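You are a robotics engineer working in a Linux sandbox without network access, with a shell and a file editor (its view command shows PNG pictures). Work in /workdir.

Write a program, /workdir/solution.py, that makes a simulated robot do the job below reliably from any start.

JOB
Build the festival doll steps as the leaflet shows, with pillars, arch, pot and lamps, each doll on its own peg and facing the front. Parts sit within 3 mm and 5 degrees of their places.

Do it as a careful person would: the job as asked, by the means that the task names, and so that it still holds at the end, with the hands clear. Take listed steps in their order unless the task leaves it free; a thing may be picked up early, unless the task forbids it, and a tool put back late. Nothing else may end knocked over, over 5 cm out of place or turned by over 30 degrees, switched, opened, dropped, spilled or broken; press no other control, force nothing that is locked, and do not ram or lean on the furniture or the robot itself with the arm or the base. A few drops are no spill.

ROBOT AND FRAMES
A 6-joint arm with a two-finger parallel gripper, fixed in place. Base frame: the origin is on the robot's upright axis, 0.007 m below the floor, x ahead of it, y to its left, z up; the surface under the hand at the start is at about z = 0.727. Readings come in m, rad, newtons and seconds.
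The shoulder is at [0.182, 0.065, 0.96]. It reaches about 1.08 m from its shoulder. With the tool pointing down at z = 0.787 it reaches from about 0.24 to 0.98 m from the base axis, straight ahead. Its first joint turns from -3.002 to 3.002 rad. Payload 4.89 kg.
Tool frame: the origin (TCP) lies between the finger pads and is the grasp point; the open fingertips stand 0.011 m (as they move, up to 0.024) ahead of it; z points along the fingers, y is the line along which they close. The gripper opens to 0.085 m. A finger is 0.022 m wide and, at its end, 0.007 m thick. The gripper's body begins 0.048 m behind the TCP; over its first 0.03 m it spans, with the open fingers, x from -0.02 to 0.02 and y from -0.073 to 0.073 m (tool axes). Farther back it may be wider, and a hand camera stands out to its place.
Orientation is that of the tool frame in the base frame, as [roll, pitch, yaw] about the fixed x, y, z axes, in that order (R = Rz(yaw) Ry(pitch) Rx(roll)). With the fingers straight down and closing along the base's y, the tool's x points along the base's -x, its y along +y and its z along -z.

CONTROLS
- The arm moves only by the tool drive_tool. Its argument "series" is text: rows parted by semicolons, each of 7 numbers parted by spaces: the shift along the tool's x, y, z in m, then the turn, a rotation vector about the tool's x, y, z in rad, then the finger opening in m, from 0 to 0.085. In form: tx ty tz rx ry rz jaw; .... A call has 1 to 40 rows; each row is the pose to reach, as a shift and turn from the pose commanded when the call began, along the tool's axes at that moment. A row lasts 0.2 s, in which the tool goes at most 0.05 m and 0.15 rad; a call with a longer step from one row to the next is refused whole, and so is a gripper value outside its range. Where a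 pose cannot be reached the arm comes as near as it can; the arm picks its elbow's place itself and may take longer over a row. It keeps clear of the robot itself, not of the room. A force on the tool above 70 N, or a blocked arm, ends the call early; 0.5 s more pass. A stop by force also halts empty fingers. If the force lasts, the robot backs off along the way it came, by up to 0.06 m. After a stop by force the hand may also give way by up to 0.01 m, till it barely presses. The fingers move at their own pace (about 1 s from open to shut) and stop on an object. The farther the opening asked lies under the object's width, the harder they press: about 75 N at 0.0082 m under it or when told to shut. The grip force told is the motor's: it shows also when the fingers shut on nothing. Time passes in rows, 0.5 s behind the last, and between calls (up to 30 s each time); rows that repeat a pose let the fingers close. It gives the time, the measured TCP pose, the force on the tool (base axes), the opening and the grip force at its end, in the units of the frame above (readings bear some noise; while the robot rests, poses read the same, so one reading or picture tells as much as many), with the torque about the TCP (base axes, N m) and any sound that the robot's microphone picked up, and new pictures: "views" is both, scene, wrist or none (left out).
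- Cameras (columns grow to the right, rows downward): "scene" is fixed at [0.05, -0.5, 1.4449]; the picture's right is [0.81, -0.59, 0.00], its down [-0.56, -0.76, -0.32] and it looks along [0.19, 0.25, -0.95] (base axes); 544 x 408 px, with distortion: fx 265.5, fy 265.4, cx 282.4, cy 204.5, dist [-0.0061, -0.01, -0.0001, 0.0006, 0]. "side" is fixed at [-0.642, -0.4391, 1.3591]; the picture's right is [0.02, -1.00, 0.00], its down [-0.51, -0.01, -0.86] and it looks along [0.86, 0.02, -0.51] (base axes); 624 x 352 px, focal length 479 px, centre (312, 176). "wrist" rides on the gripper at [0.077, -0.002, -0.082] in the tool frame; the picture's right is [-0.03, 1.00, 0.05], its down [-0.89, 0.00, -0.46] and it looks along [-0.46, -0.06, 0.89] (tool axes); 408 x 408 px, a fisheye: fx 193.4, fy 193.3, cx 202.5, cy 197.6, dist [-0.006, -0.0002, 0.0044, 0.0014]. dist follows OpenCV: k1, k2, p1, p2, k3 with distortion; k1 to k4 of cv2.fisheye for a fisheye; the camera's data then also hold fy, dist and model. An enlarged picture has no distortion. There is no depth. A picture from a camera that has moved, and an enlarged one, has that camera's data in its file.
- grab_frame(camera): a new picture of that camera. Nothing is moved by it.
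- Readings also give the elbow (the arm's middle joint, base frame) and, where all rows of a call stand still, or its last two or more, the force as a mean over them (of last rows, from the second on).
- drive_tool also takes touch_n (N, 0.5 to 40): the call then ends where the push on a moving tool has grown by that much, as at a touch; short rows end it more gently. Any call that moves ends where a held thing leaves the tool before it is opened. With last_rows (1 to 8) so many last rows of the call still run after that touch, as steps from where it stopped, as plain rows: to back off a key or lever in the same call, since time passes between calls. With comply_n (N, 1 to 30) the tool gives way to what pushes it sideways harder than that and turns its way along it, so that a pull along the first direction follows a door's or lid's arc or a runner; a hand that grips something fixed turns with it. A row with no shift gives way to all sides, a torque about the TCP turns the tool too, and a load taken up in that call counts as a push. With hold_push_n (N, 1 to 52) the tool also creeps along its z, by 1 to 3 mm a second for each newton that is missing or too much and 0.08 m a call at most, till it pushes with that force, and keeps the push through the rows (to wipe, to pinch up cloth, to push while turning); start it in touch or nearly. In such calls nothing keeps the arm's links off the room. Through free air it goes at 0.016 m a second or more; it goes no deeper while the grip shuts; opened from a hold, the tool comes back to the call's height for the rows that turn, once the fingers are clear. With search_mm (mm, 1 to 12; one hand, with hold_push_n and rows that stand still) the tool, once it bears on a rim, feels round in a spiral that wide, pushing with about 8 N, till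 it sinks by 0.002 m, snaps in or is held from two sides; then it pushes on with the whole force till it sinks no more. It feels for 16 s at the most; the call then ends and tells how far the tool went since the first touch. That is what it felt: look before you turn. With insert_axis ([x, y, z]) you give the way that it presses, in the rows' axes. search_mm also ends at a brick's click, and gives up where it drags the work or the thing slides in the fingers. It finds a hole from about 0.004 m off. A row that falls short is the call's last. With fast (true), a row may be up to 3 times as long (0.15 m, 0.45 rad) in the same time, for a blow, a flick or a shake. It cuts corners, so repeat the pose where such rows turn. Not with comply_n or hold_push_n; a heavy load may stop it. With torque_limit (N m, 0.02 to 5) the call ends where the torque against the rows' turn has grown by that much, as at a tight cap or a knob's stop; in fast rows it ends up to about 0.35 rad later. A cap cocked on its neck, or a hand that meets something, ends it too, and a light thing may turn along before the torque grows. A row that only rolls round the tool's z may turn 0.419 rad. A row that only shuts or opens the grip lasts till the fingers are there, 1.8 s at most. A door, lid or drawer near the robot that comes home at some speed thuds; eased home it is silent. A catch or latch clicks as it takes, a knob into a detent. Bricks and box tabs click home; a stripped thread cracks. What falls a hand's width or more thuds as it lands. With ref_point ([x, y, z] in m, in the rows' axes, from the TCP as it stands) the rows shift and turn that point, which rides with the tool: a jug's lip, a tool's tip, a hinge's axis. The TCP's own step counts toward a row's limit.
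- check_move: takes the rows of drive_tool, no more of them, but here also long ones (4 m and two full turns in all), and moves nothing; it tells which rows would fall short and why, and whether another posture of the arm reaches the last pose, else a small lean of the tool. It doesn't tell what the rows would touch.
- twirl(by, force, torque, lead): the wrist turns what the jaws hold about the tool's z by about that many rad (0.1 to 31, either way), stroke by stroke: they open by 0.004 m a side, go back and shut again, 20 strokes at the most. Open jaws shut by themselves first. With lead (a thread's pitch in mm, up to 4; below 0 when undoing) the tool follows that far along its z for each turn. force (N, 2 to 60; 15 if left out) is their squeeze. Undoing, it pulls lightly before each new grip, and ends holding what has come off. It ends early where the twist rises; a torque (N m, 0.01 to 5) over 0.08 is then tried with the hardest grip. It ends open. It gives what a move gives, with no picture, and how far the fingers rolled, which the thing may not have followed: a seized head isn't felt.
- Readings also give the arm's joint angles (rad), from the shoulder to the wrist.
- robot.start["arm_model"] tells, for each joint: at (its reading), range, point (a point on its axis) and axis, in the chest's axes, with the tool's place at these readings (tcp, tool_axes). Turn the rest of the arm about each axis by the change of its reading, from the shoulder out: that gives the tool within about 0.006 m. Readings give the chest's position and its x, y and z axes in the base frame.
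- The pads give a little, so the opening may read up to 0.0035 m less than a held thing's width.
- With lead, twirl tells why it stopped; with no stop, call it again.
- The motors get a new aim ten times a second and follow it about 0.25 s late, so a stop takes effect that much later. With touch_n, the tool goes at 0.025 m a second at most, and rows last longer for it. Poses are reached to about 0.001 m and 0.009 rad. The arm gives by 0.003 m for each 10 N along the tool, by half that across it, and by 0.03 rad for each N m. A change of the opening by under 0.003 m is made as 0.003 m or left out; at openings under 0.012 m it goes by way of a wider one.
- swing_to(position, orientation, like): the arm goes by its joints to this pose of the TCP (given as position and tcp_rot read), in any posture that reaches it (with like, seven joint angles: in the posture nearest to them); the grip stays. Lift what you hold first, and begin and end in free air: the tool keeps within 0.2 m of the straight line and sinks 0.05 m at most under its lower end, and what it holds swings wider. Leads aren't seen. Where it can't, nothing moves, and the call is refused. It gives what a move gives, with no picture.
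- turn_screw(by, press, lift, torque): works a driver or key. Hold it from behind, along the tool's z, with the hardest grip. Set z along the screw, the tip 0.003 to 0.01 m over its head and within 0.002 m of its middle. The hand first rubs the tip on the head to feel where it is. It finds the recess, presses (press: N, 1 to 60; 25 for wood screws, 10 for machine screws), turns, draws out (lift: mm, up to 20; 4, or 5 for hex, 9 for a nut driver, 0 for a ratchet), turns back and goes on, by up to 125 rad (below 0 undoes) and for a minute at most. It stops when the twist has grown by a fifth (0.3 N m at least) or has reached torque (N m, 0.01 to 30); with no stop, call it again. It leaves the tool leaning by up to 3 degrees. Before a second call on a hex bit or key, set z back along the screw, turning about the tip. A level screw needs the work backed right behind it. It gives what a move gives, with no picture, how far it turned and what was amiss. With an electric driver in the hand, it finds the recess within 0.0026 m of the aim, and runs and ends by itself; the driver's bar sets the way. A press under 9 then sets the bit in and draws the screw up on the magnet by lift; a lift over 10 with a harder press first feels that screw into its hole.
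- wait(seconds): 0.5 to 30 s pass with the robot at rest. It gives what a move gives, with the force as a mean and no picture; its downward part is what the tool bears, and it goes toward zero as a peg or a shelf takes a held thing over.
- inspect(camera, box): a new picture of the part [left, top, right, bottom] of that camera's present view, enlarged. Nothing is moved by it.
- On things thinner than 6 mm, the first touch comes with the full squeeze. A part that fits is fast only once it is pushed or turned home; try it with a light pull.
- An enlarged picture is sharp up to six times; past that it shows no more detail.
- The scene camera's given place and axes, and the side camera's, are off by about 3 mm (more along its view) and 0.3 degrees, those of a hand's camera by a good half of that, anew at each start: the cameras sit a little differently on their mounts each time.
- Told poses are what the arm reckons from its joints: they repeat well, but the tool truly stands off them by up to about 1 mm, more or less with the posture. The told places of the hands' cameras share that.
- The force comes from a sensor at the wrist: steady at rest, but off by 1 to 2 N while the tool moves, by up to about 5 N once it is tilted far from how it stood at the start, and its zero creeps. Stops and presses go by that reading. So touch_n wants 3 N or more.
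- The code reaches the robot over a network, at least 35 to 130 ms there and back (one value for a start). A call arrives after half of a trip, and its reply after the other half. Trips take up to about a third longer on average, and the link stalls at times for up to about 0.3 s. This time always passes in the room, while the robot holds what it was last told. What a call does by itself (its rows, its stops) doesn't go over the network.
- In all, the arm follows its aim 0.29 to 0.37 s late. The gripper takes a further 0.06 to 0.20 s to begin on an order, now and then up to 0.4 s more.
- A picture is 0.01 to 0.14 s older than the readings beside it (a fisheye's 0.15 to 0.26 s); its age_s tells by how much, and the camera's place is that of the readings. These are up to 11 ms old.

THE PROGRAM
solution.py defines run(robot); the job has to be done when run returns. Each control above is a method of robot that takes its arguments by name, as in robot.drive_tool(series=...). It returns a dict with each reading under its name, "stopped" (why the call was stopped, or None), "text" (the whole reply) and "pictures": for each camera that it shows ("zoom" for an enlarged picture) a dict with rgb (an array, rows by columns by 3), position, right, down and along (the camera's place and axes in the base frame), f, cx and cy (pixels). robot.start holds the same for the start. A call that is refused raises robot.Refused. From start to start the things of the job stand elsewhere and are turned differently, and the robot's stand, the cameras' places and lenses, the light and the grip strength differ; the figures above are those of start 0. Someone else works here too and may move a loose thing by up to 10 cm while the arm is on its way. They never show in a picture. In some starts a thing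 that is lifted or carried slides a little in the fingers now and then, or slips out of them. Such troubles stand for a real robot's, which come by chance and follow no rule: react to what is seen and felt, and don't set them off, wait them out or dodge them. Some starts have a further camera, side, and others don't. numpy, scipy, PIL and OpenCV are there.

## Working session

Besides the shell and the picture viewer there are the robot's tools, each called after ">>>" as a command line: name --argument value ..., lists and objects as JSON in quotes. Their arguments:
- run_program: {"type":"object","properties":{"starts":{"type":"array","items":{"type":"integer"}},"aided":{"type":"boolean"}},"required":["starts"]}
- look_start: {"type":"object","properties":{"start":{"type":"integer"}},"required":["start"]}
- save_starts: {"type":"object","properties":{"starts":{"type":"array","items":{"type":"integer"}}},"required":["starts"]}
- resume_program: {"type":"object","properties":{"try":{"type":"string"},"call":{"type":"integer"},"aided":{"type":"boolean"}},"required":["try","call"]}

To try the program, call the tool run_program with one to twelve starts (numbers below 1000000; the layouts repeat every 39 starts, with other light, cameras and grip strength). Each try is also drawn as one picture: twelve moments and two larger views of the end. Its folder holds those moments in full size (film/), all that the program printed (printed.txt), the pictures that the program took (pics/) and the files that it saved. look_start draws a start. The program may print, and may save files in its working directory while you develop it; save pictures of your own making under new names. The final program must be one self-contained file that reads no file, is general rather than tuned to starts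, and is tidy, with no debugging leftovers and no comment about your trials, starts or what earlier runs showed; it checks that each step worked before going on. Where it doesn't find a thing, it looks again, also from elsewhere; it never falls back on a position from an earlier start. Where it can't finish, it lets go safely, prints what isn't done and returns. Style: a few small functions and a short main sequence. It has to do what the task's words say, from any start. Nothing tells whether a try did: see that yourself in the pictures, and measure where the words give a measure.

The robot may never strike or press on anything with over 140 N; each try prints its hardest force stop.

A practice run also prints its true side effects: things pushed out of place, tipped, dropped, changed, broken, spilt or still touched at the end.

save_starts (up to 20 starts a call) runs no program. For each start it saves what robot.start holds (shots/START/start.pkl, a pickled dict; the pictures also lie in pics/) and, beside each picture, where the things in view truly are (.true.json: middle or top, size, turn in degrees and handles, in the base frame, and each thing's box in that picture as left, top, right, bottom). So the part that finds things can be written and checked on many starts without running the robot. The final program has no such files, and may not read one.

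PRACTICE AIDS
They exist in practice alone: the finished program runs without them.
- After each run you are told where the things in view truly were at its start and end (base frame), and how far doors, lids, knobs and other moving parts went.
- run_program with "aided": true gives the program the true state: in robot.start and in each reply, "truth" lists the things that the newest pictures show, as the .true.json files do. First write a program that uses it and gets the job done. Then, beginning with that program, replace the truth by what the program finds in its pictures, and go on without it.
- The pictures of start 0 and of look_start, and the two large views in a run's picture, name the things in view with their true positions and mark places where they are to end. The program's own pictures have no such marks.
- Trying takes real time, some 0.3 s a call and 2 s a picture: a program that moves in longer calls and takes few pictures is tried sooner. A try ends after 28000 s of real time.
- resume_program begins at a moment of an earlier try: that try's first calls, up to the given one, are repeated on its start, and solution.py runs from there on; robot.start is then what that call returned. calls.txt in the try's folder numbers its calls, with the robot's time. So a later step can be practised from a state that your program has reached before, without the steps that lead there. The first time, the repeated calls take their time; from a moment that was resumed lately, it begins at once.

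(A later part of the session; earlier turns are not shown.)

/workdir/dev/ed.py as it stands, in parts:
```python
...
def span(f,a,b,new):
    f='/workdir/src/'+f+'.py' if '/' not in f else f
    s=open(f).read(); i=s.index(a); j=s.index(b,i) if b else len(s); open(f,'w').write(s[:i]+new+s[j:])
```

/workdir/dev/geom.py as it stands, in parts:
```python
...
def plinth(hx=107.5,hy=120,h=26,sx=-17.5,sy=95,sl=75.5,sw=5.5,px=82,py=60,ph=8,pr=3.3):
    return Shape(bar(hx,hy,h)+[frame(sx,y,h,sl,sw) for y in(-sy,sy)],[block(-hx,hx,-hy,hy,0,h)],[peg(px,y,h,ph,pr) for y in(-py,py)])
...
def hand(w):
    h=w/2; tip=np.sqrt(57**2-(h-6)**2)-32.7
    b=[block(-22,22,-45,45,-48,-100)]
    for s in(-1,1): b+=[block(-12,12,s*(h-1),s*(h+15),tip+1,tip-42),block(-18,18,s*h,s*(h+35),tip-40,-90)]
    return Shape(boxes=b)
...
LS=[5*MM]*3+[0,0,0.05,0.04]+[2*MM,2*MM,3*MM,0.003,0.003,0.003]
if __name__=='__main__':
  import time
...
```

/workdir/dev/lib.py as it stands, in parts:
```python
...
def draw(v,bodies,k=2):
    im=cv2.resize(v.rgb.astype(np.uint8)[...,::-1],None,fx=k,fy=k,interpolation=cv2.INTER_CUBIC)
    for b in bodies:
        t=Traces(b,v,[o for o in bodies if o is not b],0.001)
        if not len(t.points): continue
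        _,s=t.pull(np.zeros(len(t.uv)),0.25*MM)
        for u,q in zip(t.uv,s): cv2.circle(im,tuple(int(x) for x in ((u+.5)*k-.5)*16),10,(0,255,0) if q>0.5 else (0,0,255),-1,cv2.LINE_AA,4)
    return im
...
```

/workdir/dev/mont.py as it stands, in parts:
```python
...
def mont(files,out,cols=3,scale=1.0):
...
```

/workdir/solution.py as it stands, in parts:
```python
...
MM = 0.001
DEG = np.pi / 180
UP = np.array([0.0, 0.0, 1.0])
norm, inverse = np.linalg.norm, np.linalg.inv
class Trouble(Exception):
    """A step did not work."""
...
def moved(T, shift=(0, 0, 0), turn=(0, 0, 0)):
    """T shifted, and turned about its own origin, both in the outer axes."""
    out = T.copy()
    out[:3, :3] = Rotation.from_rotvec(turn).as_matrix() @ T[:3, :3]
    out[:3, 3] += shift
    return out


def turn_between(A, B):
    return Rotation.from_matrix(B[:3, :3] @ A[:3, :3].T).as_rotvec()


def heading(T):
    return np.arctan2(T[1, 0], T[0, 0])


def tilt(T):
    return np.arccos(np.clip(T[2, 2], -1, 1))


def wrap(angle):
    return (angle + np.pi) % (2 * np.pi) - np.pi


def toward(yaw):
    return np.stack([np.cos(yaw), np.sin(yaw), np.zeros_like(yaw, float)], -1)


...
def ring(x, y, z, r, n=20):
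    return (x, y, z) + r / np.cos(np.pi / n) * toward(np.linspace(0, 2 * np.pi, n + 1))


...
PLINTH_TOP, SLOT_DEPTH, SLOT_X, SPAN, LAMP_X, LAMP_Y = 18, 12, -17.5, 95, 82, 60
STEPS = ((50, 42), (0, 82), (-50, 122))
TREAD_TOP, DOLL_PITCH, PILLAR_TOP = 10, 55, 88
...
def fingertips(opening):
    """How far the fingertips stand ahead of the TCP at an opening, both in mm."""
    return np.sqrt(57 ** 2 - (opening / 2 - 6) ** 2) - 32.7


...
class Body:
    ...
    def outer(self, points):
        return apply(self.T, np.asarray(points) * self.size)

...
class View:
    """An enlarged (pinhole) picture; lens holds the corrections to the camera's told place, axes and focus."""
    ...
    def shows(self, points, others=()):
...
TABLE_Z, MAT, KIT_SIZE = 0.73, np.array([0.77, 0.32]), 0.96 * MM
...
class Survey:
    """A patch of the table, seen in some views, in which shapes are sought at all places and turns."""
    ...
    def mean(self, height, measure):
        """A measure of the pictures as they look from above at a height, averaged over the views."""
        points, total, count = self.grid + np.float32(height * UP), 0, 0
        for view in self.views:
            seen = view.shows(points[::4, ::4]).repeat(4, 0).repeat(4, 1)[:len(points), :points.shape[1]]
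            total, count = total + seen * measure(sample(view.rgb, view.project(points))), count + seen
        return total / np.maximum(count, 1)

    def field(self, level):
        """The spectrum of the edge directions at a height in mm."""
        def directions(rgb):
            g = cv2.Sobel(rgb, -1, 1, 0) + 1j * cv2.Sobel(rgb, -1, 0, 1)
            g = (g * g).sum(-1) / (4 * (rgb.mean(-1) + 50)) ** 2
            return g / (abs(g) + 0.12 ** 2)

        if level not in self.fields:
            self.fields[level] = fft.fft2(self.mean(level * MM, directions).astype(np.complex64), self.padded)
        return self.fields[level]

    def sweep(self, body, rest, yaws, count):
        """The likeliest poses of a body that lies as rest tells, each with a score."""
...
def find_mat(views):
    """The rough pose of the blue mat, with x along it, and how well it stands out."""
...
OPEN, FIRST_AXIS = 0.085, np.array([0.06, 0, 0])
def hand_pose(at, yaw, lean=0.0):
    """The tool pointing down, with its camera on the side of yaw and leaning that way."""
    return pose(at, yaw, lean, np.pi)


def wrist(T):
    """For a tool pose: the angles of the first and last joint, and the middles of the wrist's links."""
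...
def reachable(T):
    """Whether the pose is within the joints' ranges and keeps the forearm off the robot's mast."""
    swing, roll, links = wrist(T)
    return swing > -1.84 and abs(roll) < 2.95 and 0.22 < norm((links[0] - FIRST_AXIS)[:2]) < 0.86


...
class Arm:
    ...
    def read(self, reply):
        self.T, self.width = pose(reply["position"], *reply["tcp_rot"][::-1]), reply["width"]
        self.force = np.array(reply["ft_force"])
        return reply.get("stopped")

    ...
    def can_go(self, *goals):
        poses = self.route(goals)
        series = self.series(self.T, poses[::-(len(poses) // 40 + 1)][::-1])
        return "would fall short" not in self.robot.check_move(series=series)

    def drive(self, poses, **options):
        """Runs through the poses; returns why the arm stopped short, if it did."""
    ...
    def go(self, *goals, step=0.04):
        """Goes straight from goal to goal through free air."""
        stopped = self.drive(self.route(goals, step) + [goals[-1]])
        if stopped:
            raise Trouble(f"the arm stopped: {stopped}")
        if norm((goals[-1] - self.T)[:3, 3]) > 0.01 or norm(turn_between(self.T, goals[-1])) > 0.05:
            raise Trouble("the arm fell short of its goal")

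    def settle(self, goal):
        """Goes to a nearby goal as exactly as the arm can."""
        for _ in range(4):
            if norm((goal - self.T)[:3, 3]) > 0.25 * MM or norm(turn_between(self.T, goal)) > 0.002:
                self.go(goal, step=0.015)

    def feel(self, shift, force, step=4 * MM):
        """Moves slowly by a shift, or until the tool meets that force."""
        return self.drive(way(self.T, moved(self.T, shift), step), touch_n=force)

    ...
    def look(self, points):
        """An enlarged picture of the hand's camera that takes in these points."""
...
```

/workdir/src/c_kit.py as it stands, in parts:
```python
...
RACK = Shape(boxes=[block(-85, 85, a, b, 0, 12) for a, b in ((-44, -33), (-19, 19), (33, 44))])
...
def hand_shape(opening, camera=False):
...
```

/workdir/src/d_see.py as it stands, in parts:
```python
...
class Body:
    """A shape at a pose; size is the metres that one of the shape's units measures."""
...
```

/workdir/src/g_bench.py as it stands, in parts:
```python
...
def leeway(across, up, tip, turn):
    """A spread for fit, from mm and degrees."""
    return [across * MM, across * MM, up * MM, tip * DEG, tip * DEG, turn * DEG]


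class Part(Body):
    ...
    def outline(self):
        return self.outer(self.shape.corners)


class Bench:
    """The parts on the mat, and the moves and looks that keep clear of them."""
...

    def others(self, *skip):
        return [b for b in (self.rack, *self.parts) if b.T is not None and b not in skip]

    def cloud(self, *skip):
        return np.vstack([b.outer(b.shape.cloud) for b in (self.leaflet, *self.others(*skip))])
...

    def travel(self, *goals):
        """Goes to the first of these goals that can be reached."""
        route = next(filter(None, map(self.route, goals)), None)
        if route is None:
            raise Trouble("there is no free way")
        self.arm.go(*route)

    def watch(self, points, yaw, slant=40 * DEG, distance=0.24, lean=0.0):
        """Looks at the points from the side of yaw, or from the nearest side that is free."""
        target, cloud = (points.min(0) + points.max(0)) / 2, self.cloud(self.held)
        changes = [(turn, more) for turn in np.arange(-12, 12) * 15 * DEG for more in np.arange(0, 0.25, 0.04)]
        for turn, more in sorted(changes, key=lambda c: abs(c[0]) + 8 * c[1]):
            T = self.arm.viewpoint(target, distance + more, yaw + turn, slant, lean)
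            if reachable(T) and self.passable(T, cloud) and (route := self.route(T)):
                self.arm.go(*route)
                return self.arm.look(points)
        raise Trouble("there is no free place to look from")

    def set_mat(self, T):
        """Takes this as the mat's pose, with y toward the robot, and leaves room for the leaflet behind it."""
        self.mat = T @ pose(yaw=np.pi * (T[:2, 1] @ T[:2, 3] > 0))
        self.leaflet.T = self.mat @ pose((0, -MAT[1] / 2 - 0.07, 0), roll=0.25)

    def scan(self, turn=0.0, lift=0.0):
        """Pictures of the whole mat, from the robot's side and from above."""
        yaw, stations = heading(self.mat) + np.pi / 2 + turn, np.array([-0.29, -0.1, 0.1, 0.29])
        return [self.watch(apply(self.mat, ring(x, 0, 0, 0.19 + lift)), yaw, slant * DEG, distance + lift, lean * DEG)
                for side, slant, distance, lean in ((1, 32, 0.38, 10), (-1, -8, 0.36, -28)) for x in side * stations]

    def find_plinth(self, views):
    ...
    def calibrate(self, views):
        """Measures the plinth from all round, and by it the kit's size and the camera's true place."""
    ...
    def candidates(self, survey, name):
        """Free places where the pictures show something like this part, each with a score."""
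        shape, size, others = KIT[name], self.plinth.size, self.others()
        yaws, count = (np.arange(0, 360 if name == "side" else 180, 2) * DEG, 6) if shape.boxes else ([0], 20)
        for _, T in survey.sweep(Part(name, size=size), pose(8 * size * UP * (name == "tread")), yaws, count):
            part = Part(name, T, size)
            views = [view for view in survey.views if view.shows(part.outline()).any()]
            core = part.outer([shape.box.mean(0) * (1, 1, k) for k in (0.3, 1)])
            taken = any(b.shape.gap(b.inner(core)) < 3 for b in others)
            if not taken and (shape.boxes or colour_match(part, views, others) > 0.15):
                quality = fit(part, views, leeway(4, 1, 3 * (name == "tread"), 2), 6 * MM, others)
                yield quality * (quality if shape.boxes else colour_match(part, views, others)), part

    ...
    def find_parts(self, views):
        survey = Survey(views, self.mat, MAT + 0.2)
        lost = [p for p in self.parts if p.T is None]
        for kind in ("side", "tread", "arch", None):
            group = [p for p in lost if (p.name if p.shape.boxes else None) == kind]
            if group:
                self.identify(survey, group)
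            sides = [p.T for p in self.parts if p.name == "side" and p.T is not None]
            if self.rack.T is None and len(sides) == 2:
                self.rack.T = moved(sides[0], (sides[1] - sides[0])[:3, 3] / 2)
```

```bash
cd /workdir && python3 - <<'EOF'
from dev.ed import *
sub('g_bench','''        for _, T in survey.sweep(Part(name, size=size), pose(8 * size * UP * (name == "tread")), yaws, count):
''','''        rests = [pose(8 * size * UP, pitch=a * DEG) for a in (0, -5, 5)] if name == "tread" else [np.eye(4)]
        for _, T in (c for rest in rests for c in survey.sweep(Part(name, size=size), rest, yaws, count)):
''')
sub('g_bench','''    def others(self, *skip):
''','''    def others(self, *skip):
        if self.held:
            self.held.T = self.arm.T @ self.hold
''')
span('g_bench','    def travel(','    def watch(','''    def travel(self, goal):
        route = self.route(goal)
        if route is None:
            raise Trouble("there is no free way")
        self.arm.go(*route)

''')
s=open('src/g_bench.py').read().rstrip('\n')+'''

    def take_stock(self):
        self.set_mat(find_mat([View(self.arm.robot.start["pictures"]["scene"])])[1])
        views = self.scan()
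        self.find_plinth(views)
        self.calibrate(views)
        self.find_parts(views)

    def check_loose(self, views):
        """Forgets the places of loose parts that the views no longer show there."""
        for part in [p for p in self.parts[1:] if p.T is not None and not p.seat and p is not self.held]:
            others, twin = self.others(part), Part(part.name, part.T, part.size)
            showing = [view for view in views if view.shows(part.outer(part.shape.cloud[::7]), others).mean() > 0.6]
            if showing and fit(twin, showing, leeway(1, 0.5, 0.5, 0.5), 2 * MM, others) < 0.35:
                part.T = None

    def find_lost(self):
        for turn, lift in ((0, 0), (0.7, 0.06), (-0.7, 0.03)):
            if any(p.T is None for p in self.parts):
                self.arm.grip(OPEN)
                views = self.scan(turn, lift)
                self.check_loose(views)
                self.find_parts(views)

    def examine(self, part):
        """Measures a part from two sides, a doll also from its front."""
        yaw, views, doll = heading(self.arm.T), [], isinstance(part.shape, Doll)
        spread = leeway(3, 2, 3, 3) if part.shape.boxes else leeway(3, 2, 1, 0)
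        self.arm.jaw = OPEN
        while len(views) < 2 or (doll and len(views) < 3 and abs(wrap(yaw - heading(self.arm.T))) > 50 * DEG):
            views.append(self.watch(part.outline(), yaw, *((35 * DEG, 0.27, 15 * DEG) if part.shape.boxes else ())))
            if fit(part, views, spread, 6 * MM, self.others(part)) < 0.4:
                part.T = None
                raise Trouble(f"the {part.name} is not where it was")
            if doll:
                find_facing(part, views, self.others(part))
            front = wrap(heading(part.T) - heading(self.arm.T)) if doll else wrist(self.arm.T)[1] / 9
            yaw = heading(self.arm.T) + (np.copysign(max(abs(front), 45 * DEG), front) if len(views) < 2 else front)


'''
s=s.replace('''        survey = Survey(views, self.mat, MAT + 0.2)
        lost''','''        survey = Survey(views, self.mat, MAT + 0.2)
        self.bare = survey.bare_spots()
        lost''')
open('src/g_bench.py','w').write(s)
sub('e_find','''    def field(self, level):''','''    def bare_spots(self):
        bare = ndimage.median_filter(self.mean(0, mat_likeness), 3) > 0.3
        return self.grid[::10, ::10][ndimage.distance_transform_edt(bare)[::10, ::10] * self.cell > 0.022]

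    def field(self, level):''')
EOF
cat > src/h_build.py <<'EOF'
# ---------------------------------------------------------------- taking and setting parts

WIDTHS = {"side": 10, "tread": 48, "arch": 12, "pillar": 22, "lamp": 23, "pot": 30}
DOLL_WIDTH, JAW_PLAY = 24.5, 8 * MM


def grip_width(part):
    return WIDTHS.get(part.name, DOLL_WIDTH) * part.size


def grips(part):
    """Ways to hold a part: the tool's pose in the part's axes, and a cost that counts like mm of room."""
    if part.name == "tread":
        ways = [(x, z + 11 * abs(np.sin(lean * DEG)), lean, abs(lean) / 10 + abs(x) / 20 + z / 2)
                for x in range(-60, 61, 20) for z in (2, 4.5) for lean in range(-40, 41, 10)]
    else:
        z, best = {"side": 57, "arch": 18, "pillar": 72, "lamp": 20, "pot": 17}.get(part.name, 20), 0
        if isinstance(part.shape, Doll):
            best = 15
        ways = [(-lean / 6, z, lean, abs(lean - best) / 15) for lean in (-15, 0, 15, 25)]
    to_tcp = pose(-fingertips(grip_width(part) / MM) * MM * UP)
    return [(hand_pose(np.multiply((x, 0, z), part.size), 0, lean * DEG) @ to_tcp, cost * MM) for x, z, lean, cost in ways]


class Seat:
    """A part's place: on a point of one part that stands already, or across the points of two."""

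    def __init__(self, plinth, bearers, point):
        self.plinth, self.bearers, self.point = plinth, bearers, np.array(point, float)
        cloud = bearers[0].shape.cloud
        self.depth = (cloud[norm((cloud - point)[:, :2], axis=1) < 5, 2].max() - point[2]) * plinth.size

    def pose(self):
        ends = np.array([bearer.outer(self.point) for bearer in self.bearers])
        x, y, _ = ends[-1] - ends[0]
        return pose(ends.mean(0), np.arctan2(y, x) if len(ends) > 1 else heading(self.plinth.T))

    def holds(self, part):
        off = inverse(self.pose()) @ part.T
        turn = {"pillar": 0, "lamp": 0, "pot": 0, "tread": wrap(2 * heading(off)) / 2,
                "arch": wrap(2 * heading(off)) / 2}.get(part.name, heading(off))
        return norm(off[:3, 3]) < 2.5 * MM and max(tilt(off), abs(turn)) < 3 * DEG


def plan(bench, part, goal):
    """The roomiest grip that suits the part where it is and at the goal: tool poses here and there, or None."""
    cloud, opening, found = bench.cloud(part), grip_width(part) + JAW_PLAY, []
    doll = isinstance(part.shape, Doll)
    yaws = np.arange(-60, 61, 10) if doll else np.arange(0, 360, 180 if part.shape.boxes else 10)

    def rate(T):
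        if not reachable(T) or (room := bench.room(T, opening, cloud)) < (0.4 if part.shape.boxes else 2) * MM:
            return -np.inf, T
        return min(room, 6 * MM) - 0.2 * MM * abs(wrist(T)[1]), T

    for grip, cost in grips(part):
        here, there = ([rate(T @ pose(yaw=yaw * DEG) @ grip) for yaw in yaws] for T in (part.T, goal))
        if doll or part.name == "side":
            found += [(a + b - cost - np.tanh(abs(yaw) / 60) * 3 * MM, A, B) for (a, A), (b, B), yaw in zip(here, there, yaws)]
        else:
            (a, A), (b, B) = (max(rated, key=lambda r: r[0]) for rated in (here, there))
            found.append((a + b - cost, A, B))
    for score, A, B in sorted(found, key=lambda f: -f[0])[:12]:
        if score > -np.inf and bench.arm.can_go(A) and bench.arm.can_go(B):
            return A, B
    return None


def pick(bench, part, here, there, goal):
    """Takes the part with the tool at here, so that it comes to its goal with the tool at there."""
    arm, hold = bench.arm, inverse(there) @ goal
    part.T = here @ hold
    clear = max(part.outline()[:, 2].max() + 0.04, bench.mat[2, 3] + 0.125)
    bench.travel(moved(here, (clear - here[2, 3]) * UP))
    view = arm.look(ring(*part.T[:3, 3], 0.11))
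    bench.check_loose([view])
    if any(p.T is None for p in bench.parts):
        raise Trouble("something has been moved")
    fit(part, [view], leeway(1, 0, 0, 0.3), 2 * MM, bench.others(part))
    here = part.T @ inverse(hold)
    arm.grip(grip_width(part) + JAW_PLAY)
    arm.settle(moved(here, (clear - here[2, 3]) * UP))
    if arm.feel((here - arm.T)[:3, 3], 6):
        raise Trouble(f"the fingers met something on the way to the {part.name}")
    arm.settle(here)
    arm.grip(0.0)
    if abs(arm.width - grip_width(part)) > 4 * MM:
        raise Trouble(f"the {part.name} is not in the fingers")
    bench.held, bench.hold = part, inverse(arm.T) @ part.T
    arm.go(moved(arm.T, 0.035 * UP), step=0.008)


def sight(bench, seat):
    """Measures, in one picture, how the part sits in the fingers and where its bearers stand."""
    arm, part, others = bench.arm, bench.held, bench.others(bench.held)
    view = arm.look(np.vstack([part.outline(), ring(*seat.pose()[:3, 3], 0.035)]))
    fit(part, [view], leeway(2, 0, 2, 2), 4 * MM, others)
    if isinstance(part.shape, Doll):
        find_facing(part, [view], others)
    bench.hold = inverse(arm.T) @ part.T
    for bearer in seat.bearers:
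        fit(bearer, [view], leeway(0.7, 0, 0, 0.2), 2 * MM, bench.others(bearer))


def insert(bench, seat):
    arm = bench.arm
    bench.travel(moved(seat.pose(), (seat.depth + 0.025) * UP) @ inverse(bench.hold))
    for nudge in (np.zeros(3), np.zeros(3), *(1.5 * MM * toward(np.arange(6) * np.pi / 3))):
        sight(bench, seat)
        goal = moved(seat.pose(), nudge) @ inverse(bench.hold)
        arm.settle(moved(goal, (seat.depth + 3 * MM) * UP))
        arm.feel(-(seat.depth + 7 * MM) * UP, 4, MM)
        if arm.T[2, 3] < goal[2, 3] + 2.5 * MM:
            return
        arm.go(moved(arm.T, (goal[2, 3] + seat.depth + 0.025 - arm.T[2, 3]) * UP), step=0.008)
    raise Trouble(f"the {bench.held.name} does not go home")


def release(bench):
    arm = bench.arm
    bench.others()
    bench.held = None
    arm.grip(min(arm.width + JAW_PLAY, OPEN))
    arm.go(moved(arm.T, 0.08 * UP), step=0.015)


def set_down(bench, goal):
    bench.travel(moved(goal, 8 * MM * UP) @ inverse(bench.hold))
    bench.arm.feel(-20 * MM * UP, 4, MM)
    release(bench)


def free_places(bench, part):
    """Upright poses on the bare mat, the roomiest and nearest first."""
    room = cdist(bench.bare[:, :2], bench.cloud(part)[:, :2]).min(1)
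    order = np.argsort(0.05 * norm(bench.bare - part.T[:3, 3], axis=1) - np.minimum(room, 0.07))
    return [pose(bench.bare[k], heading(bench.mat) + yaw * DEG) for k in order[:18:3] for yaw in (45, 90, 0, 135, -45)]


def turn_aside(bench, part, seat):
    """Sets a part down where it can then be taken the way that its seat needs."""
    was = part.T
    for place in free_places(bench, part):
        part.T = place
        onward = plan(bench, part, seat.pose())
        part.T = was
        if onward and (grip := plan(bench, part, place)):
            pick(bench, part, *grip, place)
            return set_down(bench, place)
    raise Trouble(f"there is no room to take the {part.name}")


def put(bench, name, bearers, point):
    """Brings a part of this name to its seat, and sees that it sits there."""
    seat, part = Seat(bench.plinth, bearers, point), next(p for p in bench.parts if p.name == name and not p.seat)
    for _ in range(10):
        try:
            bench.find_lost()
            if part.T is None:
                break
            bench.examine(part)
            if seat.holds(part):
                part.seat = seat
                return part
            if grip := plan(bench, part, seat.pose()):
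                pick(bench, part, *grip, seat.pose())
                insert(bench, seat)
                release(bench)
            else:
                turn_aside(bench, part, seat)
        except Trouble as trouble:
            print("Trying again:", trouble)
            if bench.held:
                raise
            release(bench)
    raise Trouble(f"the {name} could not be set in its place")


def put_row(bench, tread, left, middle, right):
    for name, k in ((middle, 0), (left, -1), (right, 1)):
        put(bench, name, [tread], (k * DOLL_PITCH, 0, TREAD_TOP))


def build(bench):
    """The leaflet's steps, in their order; left and right are as seen from the front."""
    sides = [put(bench, "side", [bench.plinth], (SLOT_X, y, PLINTH_TOP - SLOT_DEPTH)) for y in (-SPAN, SPAN)]
    bottom, middle, top = [put(bench, "tread", sides, (x, 0, z)) for x, z in STEPS]
    put_row(bench, top, "red", "pot", "green")
    x, z = STEPS[-1]
    pillars = [put(bench, "pillar", [side], (x, 0, z + TREAD_TOP)) for side in sides]
    put(bench, "arch", pillars, (0, 0, PILLAR_TOP))
    put_row(bench, middle, "blue", "pink", "yellow")
    put_row(bench, bottom, "white", "orange", "purple")
    for y in (-LAMP_Y, LAMP_Y):
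        put(bench, "lamp", [bench.plinth], (LAMP_X, y, PLINTH_TOP))


def run(robot):
    bench = Bench(robot)
    try:
        bench.take_stock()
        build(bench)
        print("The doll steps are built.")
    except Trouble as trouble:
        print(f"Not finished: {trouble}. Not in place:", ", ".join(p.name for p in bench.parts[1:] if not p.seat))
EOF
python3 - <<'EOF'
from dev.ed import *
sub('h_build','def plan(bench, part, goal):','def plan(bench, part, goal, any_side=False):')
sub('h_build','np.arange(-60, 61, 10) if doll else','np.arange(-60, 61, 10) if doll and not any_side else')
sub('h_build','np.arange(0, 360, 180 if','np.arange(-180, 180, 180 if')
sub('h_build','plan(bench, part, place))','plan(bench, part, place, any_side=True))')
EOF
cat > dev/hook.py <<'EOF'


# ======== development logging
import pickle as _pk, time as _tm, sys as _sys, traceback as _tb
_log=open('log.txt','w',buffering=1); _S=dict(clock=0,calls=0,views=0,b=None); _t0=_tm.time(); _rec=open('rec.pkl','wb')
def L(*a): print('%d/%.0f'%(_S['calls'],_S['clock']),*a,file=_log)
def _f(v,k=1): return '['+' '.join('%.*f'%(k,x) for x in np.ravel(v))+']'
def _d(A,B):
    D=inverse(A)@B; return _f(D[:3,3]/MM)+_f(turn_between(np.eye(4),D)/DEG)
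_vi=View.__init__
def _nvi(s,p,lens=None,hand=None):
    _vi(s,p,lens,hand); s.n=_S['views']=_S['views']+1
    if hand is not None:
        b=_S['b']; q={k:v for k,v in p.items() if k!='rgb'}; q['png']=cv2.imencode('.png',p['rgb'])[1]
        _pk.dump(dict(n=s.n,p=q,lens=lens.copy(),T=hand.T,w=b.arm.width,call=_S['calls'],by=_sys._getframe(2).f_code.co_name+'<'+_sys._getframe(3).f_code.co_name,mat=b.mat,rack=b.rack.T,size=b.plinth.size,
            held=b.parts.index(b.held) if b.held else None,parts=[(x.name,x.T,bool(x.seat)) for x in b.parts]),_rec); _rec.flush()
View.__init__=_nvi
_fit=fit
def fit(body,views,spread,*a,**k):
    T=body.T; q=_fit(body,views,spread,*a,**k); by=_sys._getframe(1).f_code.co_name
    if by not in('candidates','check_loose') or (by=='check_loose' and q<0.5): L('  fit',by,getattr(body,'name','?'),[v.n for v in views][-3:],'q%.2f'%q,_d(T,body.T))
    return q
_ff=find_facing
def find_facing(doll,views,others):
    T=doll.T; q=_ff(doll,views,others); L('  facing',doll.name,'q%.2f'%q,'d%.1f'%(heading(inverse(T)@doll.T)/DEG),'yaw %.1f'%(wrap(heading(doll.T)+np.pi/2)/DEG)); return q
_feel=Arm.feel
def _nfeel(s,shift,*a,**k):
    T=s.T; F=s.force; r=_feel(s,shift,*a,**k); L('  feel',_sys._getframe(1).f_code.co_name,'%.1f'%(shift[2]/MM),'went',_f((s.T-T)[:3,3]/MM),'F',_f(s.force-F),'STOP' if r else ''); return r
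Arm.feel=_nfeel
_holds=Seat.holds
def _nholds(s,p):
    r=_holds(s,p)
    if norm((s.pose()-p.T)[:3,3])<0.03: L('SEATED' if r else 'NOT SEATED',p.name,_f((inverse(s.pose())@p.T)[:3,3]/MM),'tilt %.1f'%(tilt(p.T)/DEG),'turn %.1f'%(heading(inverse(s.pose())@p.T)/DEG))
    return r
Seat.holds=_nholds
_pick=pick
def pick(b,p,here,there,goal):
    G=inverse(goal)@there
    L('PICK',p.name,_sys._getframe(1).f_code.co_name,'yaw %.0f lean %.0f'%(heading(G)/DEG,-np.arcsin(G[2,0])/DEG),_f(G[:3,3]/MM,0),'room',_f([b.room(T,grip_width(p)+JAW_PLAY,b.cloud(p))/MM for T in(here,there)]))
    _pick(b,p,here,there,goal); L('  width %.1f'%(b.arm.width/p.size))
_bi=Bench.__init__
def _nbi(s,r): _S['b']=s; _bi(s,r)
Bench.__init__=_nbi
def _ti(s,m): Exception.__init__(s,m); L('TROUBLE',m,'<'.join(f.name for f in _tb.extract_stack()[-2:-7:-1]))
Trouble.__init__=_ti
class _Rob:
    def __init__(s,r): s._r=r; s.start=r.start; s.Refused=r.Refused
    def __getattr__(s,n):
        def call(**k):
            o=getattr(s._r,n)(**k); _S['calls']+=1; _S['clock']=o.get('clock',_S['clock'])
            odd={a:b for a,b in o.items() if b and isinstance(b,str) and a!='text' and n!='inspect'}
            if odd and not(k.get('touch_n') and list(odd)==['stopped'] and 'touch' in odd['stopped']): L('  !',n,str(odd)[:230])
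            return o
        return call
_run=run
def run(robot):
    _run(_Rob(robot)); print('real %.0f s, cpu %.0f s, %d views'%(_tm.time()-_t0,_tm.process_time(),_S['views']))
EOF
cat > mk.sh <<'EOF'
cd /workdir; if [ "$1" = final ]; then cat src/*.py > solution.py; else cat src/*.py dev/hook.py > solution.py; fi; python3 -m py_compile solution.py
EOF
sh mk.sh
```

```text
(no output)
```

>>> run_program --starts '[9]' --aided true

```text
start 9: the program ran to its end; ended at 178 s after 102 calls; force stops 1, the hardest at 75 N; side effects: golu side1 is still touched; picture: runs/013_start9/film.png
truly, at the start (base frame, m): doll steps plinth middle [0.435, -0.338, 0.733], turned -135.0 degrees; white stepped side middle [0.58, -0.268, 0.791], turned 43.0 degrees; white stepped side middle [0.614, -0.236, 0.791], turned 43.0 degrees; red tread middle [0.118, -0.451, 0.736], turned 46.0 degrees; red tread middle [0.217, -0.455, 0.736], turned 49.0 degrees; red tread middle [0.241, -0.533, 0.736], turned 39.0 degrees; gold pillar middle [0.477, -0.172, 0.766], turned 35.0 degrees; gold pillar middle [0.487, -0.116, 0.766], turned -126.0 degrees; green arch middle [0.322, -0.572, 0.742], turned 61.0 degrees; white doll middle [0.6, 0.02, 0.744], turned 152.0 degrees; orange doll middle [0.53, -0.021, 0.746], turned 121.0 degrees; purple doll middle [0.723, -0.178, 0.744], turned 88.0 degrees; blue doll middle [0.606, -0.174, 0.748], turned 72.0 degrees; pink doll middle [0.681, -0.213, 0.747], turned -157.0 degrees; yellow doll middle [0.593, -0.063, 0.748], turned -117.0 degrees; red doll middle [0.682, -0.147, 0.752], turned 163.0 degrees
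truly, at the end (base frame, m): doll steps plinth middle [0.435, -0.338, 0.733], turned -135.0 degrees; white stepped side middle [0.58, -0.268, 0.791], turned 43.0 degrees; white stepped side middle [0.513, -0.289, 0.803], turned -136.0 degrees; red tread middle [0.118, -0.451, 0.736], turned 46.0 degrees; red tread middle [0.217, -0.455, 0.736], turned 49.0 degrees; red tread middle [0.241, -0.533, 0.736], turned 39.0 degrees; gold pillar middle [0.477, -0.172, 0.766], turned 35.0 degrees; gold pillar middle [0.487, -0.116, 0.766], turned -126.0 degrees; green arch middle [0.322, -0.572, 0.742], turned 61.0 degrees; white doll middle [0.6, 0.02, 0.744], turned 152.0 degrees; orange doll middle [0.53, -0.021, 0.746], turned 121.0 degrees; purple doll middle [0.723, -0.178, 0.744], turned 88.0 degrees; blue doll middle [0.606, -0.174, 0.748], turned 72.0 degrees; pink doll middle [0.681, -0.213, 0.747], turned -157.0 degrees; yellow doll middle [0.593, -0.063, 0.748], turned -117.0 degrees; red doll middle [0.682, -0.147, 0.752], turned 163.0 degrees
Trying again: the arm stopped: stopped in row 2: the force on the tool passed its limit at 75 N (the readings are from after the stop); the commanded pose is now the measured one
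Not finished: the arm stopped: stopped in row 2: the force on the tool passed its limit at 75 N (the readings are from after the stop); the commanded pose is now the measured one. Not in place: side, side, tread, tread, tread, arch, pillar, pillar, lamp, lamp, pot, red, green, blue, yellow, pink, orange, white, purple
real 199 s, cpu 29 s, 23 views
```

```bash
cd /workdir && cat runs/013_start9/log.txt | cut -c1-200; cat > dev/show.py <<'EOF'
from dev.lib import *
def recs(run):
    f=open(glob.glob(f'/workdir/runs/{run}/rec.pkl')[0],'rb'); R={}
    while True:
        try: r=pickle.load(f)
        except EOFError: return R
        R[r['n']]=r
def rview(r):
    p=dict(r['p']); p['rgb']=cv2.imdecode(p['png'],1); return View(p,r['lens'],Body(hand_shape(round(r['w']/MM)),r['T']))
def rparts(r):
    return [Part(n,T,r['size']) for n,T,_ in r['parts']]
def rothers(r,P,*skip):
    return [b for b in [Body(RACK,r['rack'])]+P if b.T is not None and b not in skip]
if __name__=='__main__':
    R=recs(sys.argv[1]); ims=[]
    for a in sys.argv[2:]:
        n=int(a.rstrip('rn')); r=R[n]; v=rview(r); st=R.get(n+1,r) if a.endswith('n') else r
        im=draw(v,[] if a.endswith('r') else rothers(st,rparts(st)),1)
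        cv2.putText(im,'%d %s'%(n,r['by']),(3,12),0,.4,(0,255,255)); ims.append(im)
    mont(ims,'/workdir/v/a.png',min(4,len(ims)))
EOF
python3 -m dev.show 013_start9 17r 19r 20r 23r
```

```text
24/28   fit find_plinth plinth [8, 9, 10] q0.91 [1.4 -2.9 -9.8][0.0 0.0 5.5]
24/28   fit find_plinth plinth [8, 9, 10] q0.91 [1.3 1.0 -9.8][0.0 0.0 -0.5]
24/28   fit find_plinth plinth [8, 9, 10] q0.58 [-2.4 1.9 -10.3][0.0 0.0 -0.6]
24/28   fit find_plinth plinth [8, 9, 10] q0.78 [-1.3 -1.0 -9.8][0.0 0.0 -0.5]
42/59   fit calibrate plinth [14, 15, 16] q0.92 [0.1 1.3 -0.2][0.0 0.0 0.1]
42/59   fit calibrate plinth [14, 15, 16] q0.92 [-0.0 0.0 0.0][0.0 0.0 0.0]
45/87   fit examine side [17] q0.90 [0.3 0.6 -0.5][-0.3 -0.1 -0.0]
48/91   fit examine side [17, 18] q0.85 [-0.0 0.1 -0.0][0.3 0.3 -0.0]
52/91 PICK side turn_aside yaw -180 lean -0 [0 0 78] room [5.0 30.0]
55/96   fit pick side [19] q0.91 [0.1 -0.4 0.0][0.0 -0.0 0.2]
61/110   feel pick -103.1 went [-0.4 0.8 -102.8] F [0.4 0.4 0.3] 
67/120   width 9.8
70/127   ! drive_tool {'stopped': "stopped in row 4: the force on the tool changed by as much as was asked; the commanded pose now lies on the row's line, as far along as the tool got", 'stopped in ro
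70/127   feel set_down -20.0 went [-0.4 -0.9 0.2] F [3.2 -6.9 -19.3] STOP
75/134   fit examine side [20] q0.62 [-3.3 -0.3 -0.8][0.5 3.1 -0.8]
78/137   fit examine side [20, 21] q0.41 [-0.1 1.4 0.8][0.1 -0.7 1.1]
80/137 PICK side put yaw 0 lean -15 [-4 -0 77] room [30.0 7.5]
83/144   fit check_loose pot [22] q0.43 [-0.7 0.0 -0.0][-0.2 0.0 -0.0]
83/144   fit pick side [22] q0.74 [0.1 0.9 -0.0][-0.0 -0.0 -0.3]
89/158   feel pick -105.3 went [0.2 -0.5 -105.4] F [-0.2 0.5 -0.3] 
95/168   width 9.8
98/173   fit sight side [23] q0.72 [0.0 0.1 0.0][-0.9 1.0 -0.1]
98/173   fit sight plinth [23] q0.95 [0.2 0.3 0.0][0.0 0.0 0.0]
102/178   ! drive_tool {'stopped': 'stopped in row 2: the force on the tool passed its limit at 75 N (the readings are from after the stop); the commanded pose is now the measured one', 'stops so far'
102/178 TROUBLE the arm stopped: stopped in row 2: the force on the tool passed its limit at 75 N (the readings are from after the stop); the commanded pose is now the measured one go<settle<insert<pu
```

View /workdir/v/a.png

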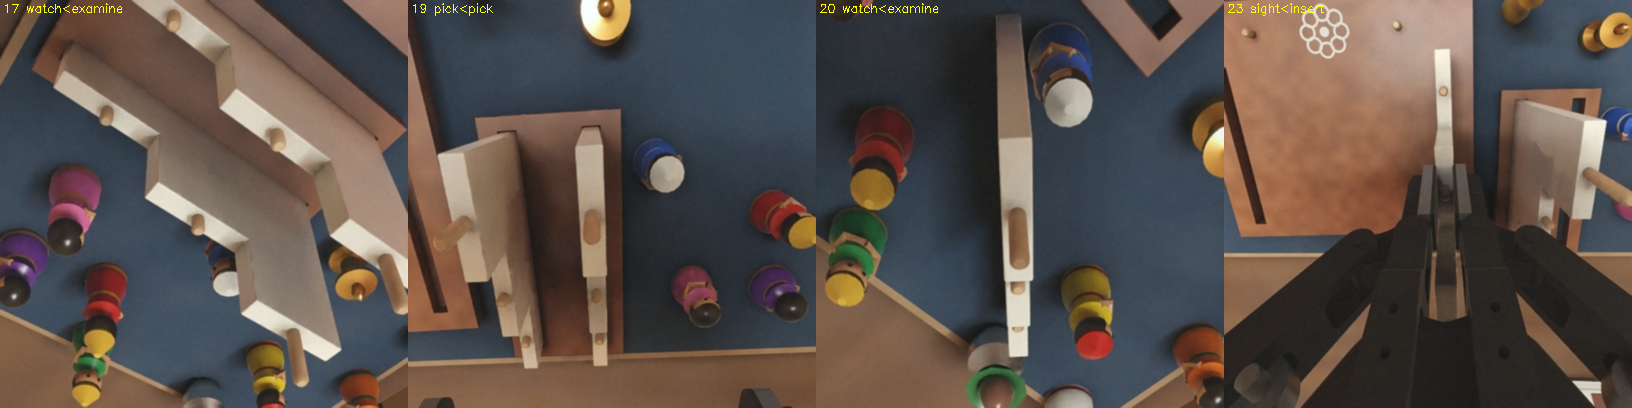

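```bash
cd /workdir && cat > dev/t4.py <<'EOF'
from dev.show import *
np.set_printoptions(precision=4,suppress=True,linewidth=200)
R=recs('013_start9')
for n in (19,20,22,23):
    r=R[n]; P=rparts(r); print(n,r['T'][:3,3],P[1].T[:3,3],P[0].T[:3,3],r['mat'][:3,3])
s=Seat(P[0],[P[0]],(SLOT_X,-SPAN,6)); print(s.depth,s.pose())
EOF
python3 -m dev.t4; sed -n '50,102p' runs/013_start9/calls.txt | cut -c1-40 | tr '\n' ';'
```

```text
19 [ 0.6122 -0.2358  0.9004] [ 0.613  -0.2358  0.7196] [ 0.4336 -0.3375  0.72  ] [ 0.41 -0.34  0.72]
20 [ 0.6314 -0.1734  0.9706] [ 0.6277 -0.1182  0.7373] [ 0.4336 -0.3375  0.72  ] [ 0.41 -0.34  0.72]
22 [ 0.6272 -0.122   0.9207] [ 0.6265 -0.1216  0.7373] [ 0.4336 -0.3375  0.72  ] [ 0.41 -0.34  0.72]
23 [ 0.5116 -0.2896  0.8376] [ 0.5089 -0.2861  0.7606] [ 0.4336 -0.3375  0.72  ] [ 0.41 -0.34  0.72]
0.011272521313059138 [[-0.7015 -0.7127  0.      0.5088]
 [ 0.7127 -0.7015  0.     -0.2866]
 [ 0.      0.      1.      0.7256]
 [ 0.      0.      0.      1.    ]]
50 91.2 s check_move;51 91.3 s check_move;52 91.4 s check_move;53 91.5 s check_move;54 96.3 s drive_tool;55 96.4 s inspect;56 98.7 s drive_tool;57 100.0 s drive_tool;58 101.3 s drive_tool;59 102.7 s drive_tool;60 104.0 s drive_tool;61 110.0 s drive_tool;62 111.3 s drive_tool;63 112.7 s drive_tool;64 114.0 s drive_tool;65 115.3 s drive_tool;66 117.5 s drive_tool;67 119.6 s drive_tool;68 119.8 s check_move;69 125.8 s drive_tool;70 127.3 s drive_tool;71 128.8 s drive_tool;72 131.2 s drive_tool;73 131.3 s check_move;74 133.8 s drive_tool;75 133.9 s inspect;76 134.1 s check_move;77 137.2 s drive_tool;78 137.3 s inspect;79 137.5 s check_move;80 137.6 s check_move;81 137.7 s check_move;82 144.1 s drive_tool;83 144.2 s inspect;84 146.7 s drive_tool;85 148.0 s drive_tool;86 149.4 s drive_tool;87 150.7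 s drive_tool;88 152.1 s drive_tool;89 158.2 s drive_tool;90 159.5 s drive_tool;91 160.9 s drive_tool;92 162.2 s drive_tool;93 163.6 s drive_tool;94 165.7 s drive_tool;95 167.9 s drive_tool;96 168.1 s check_move;97 172.6 s drive_tool;98 172.7 s inspect;99 174.3 s drive_tool;100 175.6 s drive_tool;101 176.9 s drive_tool;102 177.9 s drive_tool;
```

```bash
cd /workdir && cat > dev/p2.py <<'EOF'
def run(robot):
    np.set_printoptions(precision=2,suppress=True,linewidth=200)
    arm=Arm.__new__(Arm); arm.robot=robot; arm.jaw=0.0; arm.read(robot.start)
    print(arm.T[:3,3]*1000,arm.force)
    goal=moved(arm.T,(0,0,-0.010),(0.01,0.01,0))
    for i in range(5):
        arm.drive(arm.route([goal],0.015)+[goal])
        print((arm.T-goal)[:3,3]*1000,turn_between(goal,arm.T)*1000,arm.force)
    goal=moved(goal,(0,0,-0.0105))
    for i in range(2):
        arm.drive(arm.route([goal],0.015)+[goal],views='both')
        print((arm.T-goal)[:3,3]*1000,turn_between(goal,arm.T)*1000,arm.force)
EOF
cat src/[a-f]*.py dev/p2.py > solution.py
```

```text
(no output)
```

>>> resume_program --try "013_start9" --call 97 --aided true

```text
start 9: the program ran to its end; ended at 182 s after 7 calls; force stops 0; side effects: golu side1 is still touched; picture: runs/014_start9/film.png
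truly, at the start (base frame, m): doll steps plinth middle [0.435, -0.338, 0.733], turned -135.0 degrees; white stepped side middle [0.58, -0.268, 0.791], turned 43.0 degrees; white stepped side middle [0.614, -0.236, 0.791], turned 43.0 degrees; red tread middle [0.118, -0.451, 0.736], turned 46.0 degrees; red tread middle [0.217, -0.455, 0.736], turned 49.0 degrees; red tread middle [0.241, -0.533, 0.736], turned 39.0 degrees; gold pillar middle [0.477, -0.172, 0.766], turned 35.0 degrees; gold pillar middle [0.487, -0.116, 0.766], turned -126.0 degrees; green arch middle [0.322, -0.572, 0.742], turned 61.0 degrees; white doll middle [0.6, 0.02, 0.744], turned 152.0 degrees; orange doll middle [0.53, -0.021, 0.746], turned 121.0 degrees; purple doll middle [0.723, -0.178, 0.744], turned 88.0 degrees; blue doll middle [0.606, -0.174, 0.748], turned 72.0 degrees; pink doll middle [0.681, -0.213, 0.747], turned -157.0 degrees; yellow doll middle [0.593, -0.063, 0.748], turned -117.0 degrees; red doll middle [0.682, -0.147, 0.752], turned 163.0 degrees
truly, at the end (base frame, m): doll steps plinth middle [0.435, -0.337, 0.733], turned -136.0 degrees; white stepped side middle [0.58, -0.268, 0.791], turned 43.0 degrees; white stepped side middle [0.511, -0.288, 0.802], turned -136.0 degrees; red tread middle [0.118, -0.451, 0.736], turned 46.0 degrees; red tread middle [0.217, -0.455, 0.736], turned 49.0 degrees; red tread middle [0.241, -0.533, 0.736], turned 39.0 degrees; gold pillar middle [0.477, -0.172, 0.766], turned 35.0 degrees; gold pillar middle [0.487, -0.116, 0.766], turned -126.0 degrees; green arch middle [0.322, -0.572, 0.742], turned 61.0 degrees; white doll middle [0.6, 0.02, 0.744], turned 152.0 degrees; orange doll middle [0.53, -0.021, 0.746],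 turned 121.0 degrees; purple doll middle [0.723, -0.178, 0.744], turned 88.0 degrees; blue doll middle [0.606, -0.174, 0.748], turned 72.0 degrees; pink doll middle [0.681, -0.213, 0.747], turned -157.0 degrees; yellow doll middle [0.593, -0.063, 0.748], turned -117.0 degrees; red doll middle [0.682, -0.147, 0.752], turned 163.0 degrees
[ 511.7 -289.8  837.6] [ 1.4  0.8 -0.8]
[0.1 0.  0.6] [-4.18  1.18  1.09] [ 1.1  0.2 -1.2]
[-0.1  0.  -0.8] [-2.82 -0.19  0.55] [ 1.1  0.5 -1.1]
[-0.1 -0.2  0.2] [-2.82 -0.19  0.55] [ 1.4  0.  -1.3]
[-0.2 -0.4 -0.1] [4.18 2.69 1.72] [ 0.9 -0.2 -1.4]
[0.  0.3 0.5] [ 2.69 -1.51 -5.83] [-0.5 -0.3 -1.4]
[ 0.8 -0.2  8.3] [10.52  6.22 -5.84] [-0.7  2.8 19.5]
[ 0.8 -0.5  8.3] [ 7.6   0.65 -3.39] [-2.2  6.3 40.8]
```

```bash
cd /workdir && cat > dev/p2.py <<'EOF'
def run(robot):
    np.set_printoptions(precision=1,suppress=True,linewidth=200)
    arm=Arm.__new__(Arm); arm.robot=robot; arm.jaw=0.0; arm.read(robot.start)
    J=[]
    rd=arm.read
    def read(o): J.append(np.array(o['joint angles'])); arm.o=o; return rd(o)
    arm.read=read; read(robot.start)
    def rep():
        t=robot.grab_frame(camera='scene')['truth']
        t=t['things'] if isinstance(t,dict) and 'things' in t else t
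        if isinstance(t,dict): t=list(t.values())[0]; t=t['things'] if isinstance(t,dict) else t
        print(arm.T[:3,3]*1000,arm.force,arm.width,arm.o['finger_force'],[x['centre'] for x in t if 'side' in x['name']][1:])
    rep()
    arm.go(moved(arm.T,0.035*UP),step=0.008); rep()
    arm.go(moved(arm.T,0.1*UP)); rep()
    arm.go(moved(arm.T,(0,0.05,0),(0,0,.5))); rep()
    robot.wait(seconds=5); rep()
    goal=arm.T
    for d in ([0,0,0],[0,0,0],[.3,0,0],[.3,0,0],[.3,0,0],[.3,0,0],[-.3,0,0],[-.3,0,0],[-.3,0,0],[-.3,0,0],[0,0,-1],[0,0,-1],[0,0,-1],[0,0,-3],[0,0,-3],[0,0,-3],[0,0,-3]):
        T=arm.T; arm.drive([moved(T,np.array(d)*MM)]*3); goal=moved(goal,np.array(d)*MM)
        print(d,(arm.T-goal)[:3,3]*1000,turn_between(goal,arm.T)*1000,(J[-1]-J[-2])*1000)
EOF
cat src/[a-f]*.py dev/p2.py > solution.py
```

```text
(no output)
```

>>> resume_program --try "013_start9" --call 66 --aided true

```text
start 9: the program ran to its end; ended at 152 s after 26 calls; force stops 0; side effects: golu side1 is still touched; picture: runs/015_start9/film.png
truly, at the start (base frame, m): doll steps plinth middle [0.435, -0.338, 0.733], turned -135.0 degrees; white stepped side middle [0.58, -0.268, 0.791], turned 43.0 degrees; white stepped side middle [0.614, -0.236, 0.791], turned 43.0 degrees; red tread middle [0.118, -0.451, 0.736], turned 46.0 degrees; red tread middle [0.217, -0.455, 0.736], turned 49.0 degrees; red tread middle [0.241, -0.533, 0.736], turned 39.0 degrees; gold pillar middle [0.477, -0.172, 0.766], turned 35.0 degrees; gold pillar middle [0.487, -0.116, 0.766], turned -126.0 degrees; green arch middle [0.322, -0.572, 0.742], turned 61.0 degrees; white doll middle [0.6, 0.02, 0.744], turned 152.0 degrees; orange doll middle [0.53, -0.021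, 0.746], turned 121.0 degrees; purple doll middle [0.723, -0.178, 0.744], turned 88.0 degrees; blue doll middle [0.606, -0.174, 0.748], turned 72.0 degrees; pink doll middle [0.681, -0.213, 0.747], turned -157.0 degrees; yellow doll middle [0.593, -0.063, 0.748], turned -117.0 degrees; red doll middle [0.682, -0.147, 0.752], turned 163.0 degrees
truly, at the end (base frame, m): doll steps plinth middle [0.435, -0.338, 0.733], turned -135.0 degrees; white stepped side middle [0.58, -0.268, 0.791], turned 43.0 degrees; white stepped side middle [0.613, -0.186, 0.893], turned 72.0 degrees; red tread middle [0.118, -0.451, 0.736], turned 46.0 degrees; red tread middle [0.217, -0.455, 0.736], turned 49.0 degrees; red tread middle [0.241, -0.533, 0.736], turned 39.0 degrees; gold pillar middle [0.477, -0.172, 0.766], turned 35.0 degrees; gold pillar middle [0.487, -0.116, 0.766], turned -126.0 degrees; green arch middle [0.322, -0.572, 0.742], turned 61.0 degrees; white doll middle [0.6, 0.02, 0.744], turned 152.0 degrees; orange doll middle [0.53, -0.021, 0.746], turned 121.0 degrees; purple doll middle [0.723, -0.178, 0.744], turned 88.0 degrees; blue doll middle [0.606, -0.174, 0.748], turned 72.0 degrees; pink doll middle [0.681, -0.213, 0.747], turned -157.0 degrees; yellow doll middle [0.593, -0.063, 0.748], turned -117.0 degrees; red doll middle [0.682, -0.147, 0.752], turned 163.0 degrees
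[ 613.  -235.9  796.9] [ 0.3  0.8 -0.6] 0.0092 84.7 [[0.613, -0.236, 0.791]]
[ 613.1 -235.6  831.7] [ 0.1  0.1 -1.8] 0.0092 84.5 [[0.614, -0.236, 0.808]]
[ 612.3 -236.3  932. ] [ 0.2 -0.1 -1.5] 0.0092 85.0 [[0.613, -0.236, 0.908]]
[ 612.5 -186.4  931.7] [ 0.6  0.  -0.9] 0.0092 84.7 [[0.613, -0.186, 0.908]]
[ 612.5 -186.4  931.7] [ 0.6  0.  -0.9] 0.0092 84.7 [[0.613, -0.187, 0.908]]
[0, 0, 0] [ 0.  -0.1  0. ] [0. 0. 0.] [0. 0. 0. 0. 0. 0. 1.]
[0, 0, 0] [ 0.  -0.1  0. ] [0. 0. 0.] [0. 0. 0. 0. 0. 0. 0.]
[0.3, 0, 0] [-0.3 -0.1  0. ] [0. 0. 0.] [0. 0. 0. 0. 0. 0. 0.]
[0.3, 0, 0] [-0.6 -0.1  0. ] [0. 0. 0.] [0. 0. 0. 0. 0. 0. 0.]
[0.3, 0, 0] [ 0.2  0.2 -0.4] [0. 0. 0.] [ 2.  1.  0. -2.  0.  0.  0.]
[0.3, 0, 0] [-0.1  0.2 -0.4] [0. 0. 0.] [0. 0. 0. 0. 0. 0. 0.]
[-0.3, 0, 0] [ 0.2  0.2 -0.5] [0. 0. 0.] [0. 0. 0. 0. 0. 0. 0.]
[-0.3, 0, 0] [ 0.5  0.2 -0.5] [0. 0. 0.] [0. 0. 0. 0. 0. 0. 0.]
[-0.3, 0, 0] [-0.1 -0.1 -0.1] [0. 0. 0.] [ 0. -1.  0.  2.  0.  0.  0.]
[-0.3, 0, 0] [ 0.2 -0.1 -0.1] [0. 0. 0.] [0. 0. 0. 0. 0. 0. 0.]
[0, 0, -1] [ 0.3  0.1 -0.3] [0. 0. 0.] [0. 1. 0. 1. 2. 0. 0.]
[0, 0, -1] [0.3 0.1 0.5] [0. 0. 0.] [0. 0. 0. 0. 2. 0. 0.]
[0, 0, -1] [ 0.2 -0.1  0.1] [0. 0. 0.] [0. 2. 0. 2. 3. 0. 0.]
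[0, 0, -3] [ 0.4  0.1 -0.2] [0. 0. 0.] [0. 4. 0. 4. 7. 0. 0.]
[0, 0, -3] [0.5 0.1 0.4] [0. 0. 0.] [0. 3. 0. 3. 7. 0. 0.]
[0, 0, -3] [0.5 0.1 0. ] [0. 0. 0.] [0. 4. 0. 4. 7. 0. 0.]
[0, 0, -3] [ 0.1  0.  -0.2] [0. 0. 0.] [-2.  3.  0.  7. 11.  0.  0.]
```

```bash
cd /workdir && cat > dev/p2.py <<'EOF'
def run(robot):
    arm=Arm(robot)
    arm.go(hand_pose(arm.T[:3,3]+(0.03,0.05,-0.05),2.3,0.2))
    f=lambda v:','.join('%.1f'%x for x in v)
    for ax in range(3):
        out=[]
        for i in range(22):
            T=arm.T; d=np.eye(3)[ax]*.25*MM*(1 if i<14 else -1); arm.drive([moved(T,d)]*2)
            if norm((arm.T-T)[:3,3])>.15*MM: out.append('%d:%s'%(i,f(arm.T[:3,3]/MM%100)))
        print('xyz'[ax],*out)
    for ax in (2,0):
        out=[]
        for i in range(22):
            T=arm.T; d=np.eye(3)[ax]*.002*(1 if i<14 else -1); arm.drive([moved(T,turn=d)]*2)
            if norm(turn_between(T,arm.T))>.0005: out.append('%d:%s'%(i,f(Rotation.from_matrix(arm.T[:3,:3]).as_euler('xyz')/DEG)))
        print('r'+'xyz'[ax],*out)
    p=robot.grab_frame(camera='wrist')['pictures']['wrist']; print(p['right'],p['position'])
EOF
cat src/[a-f]*.py dev/p2.py > solution.py
```

```text
(no output)
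```

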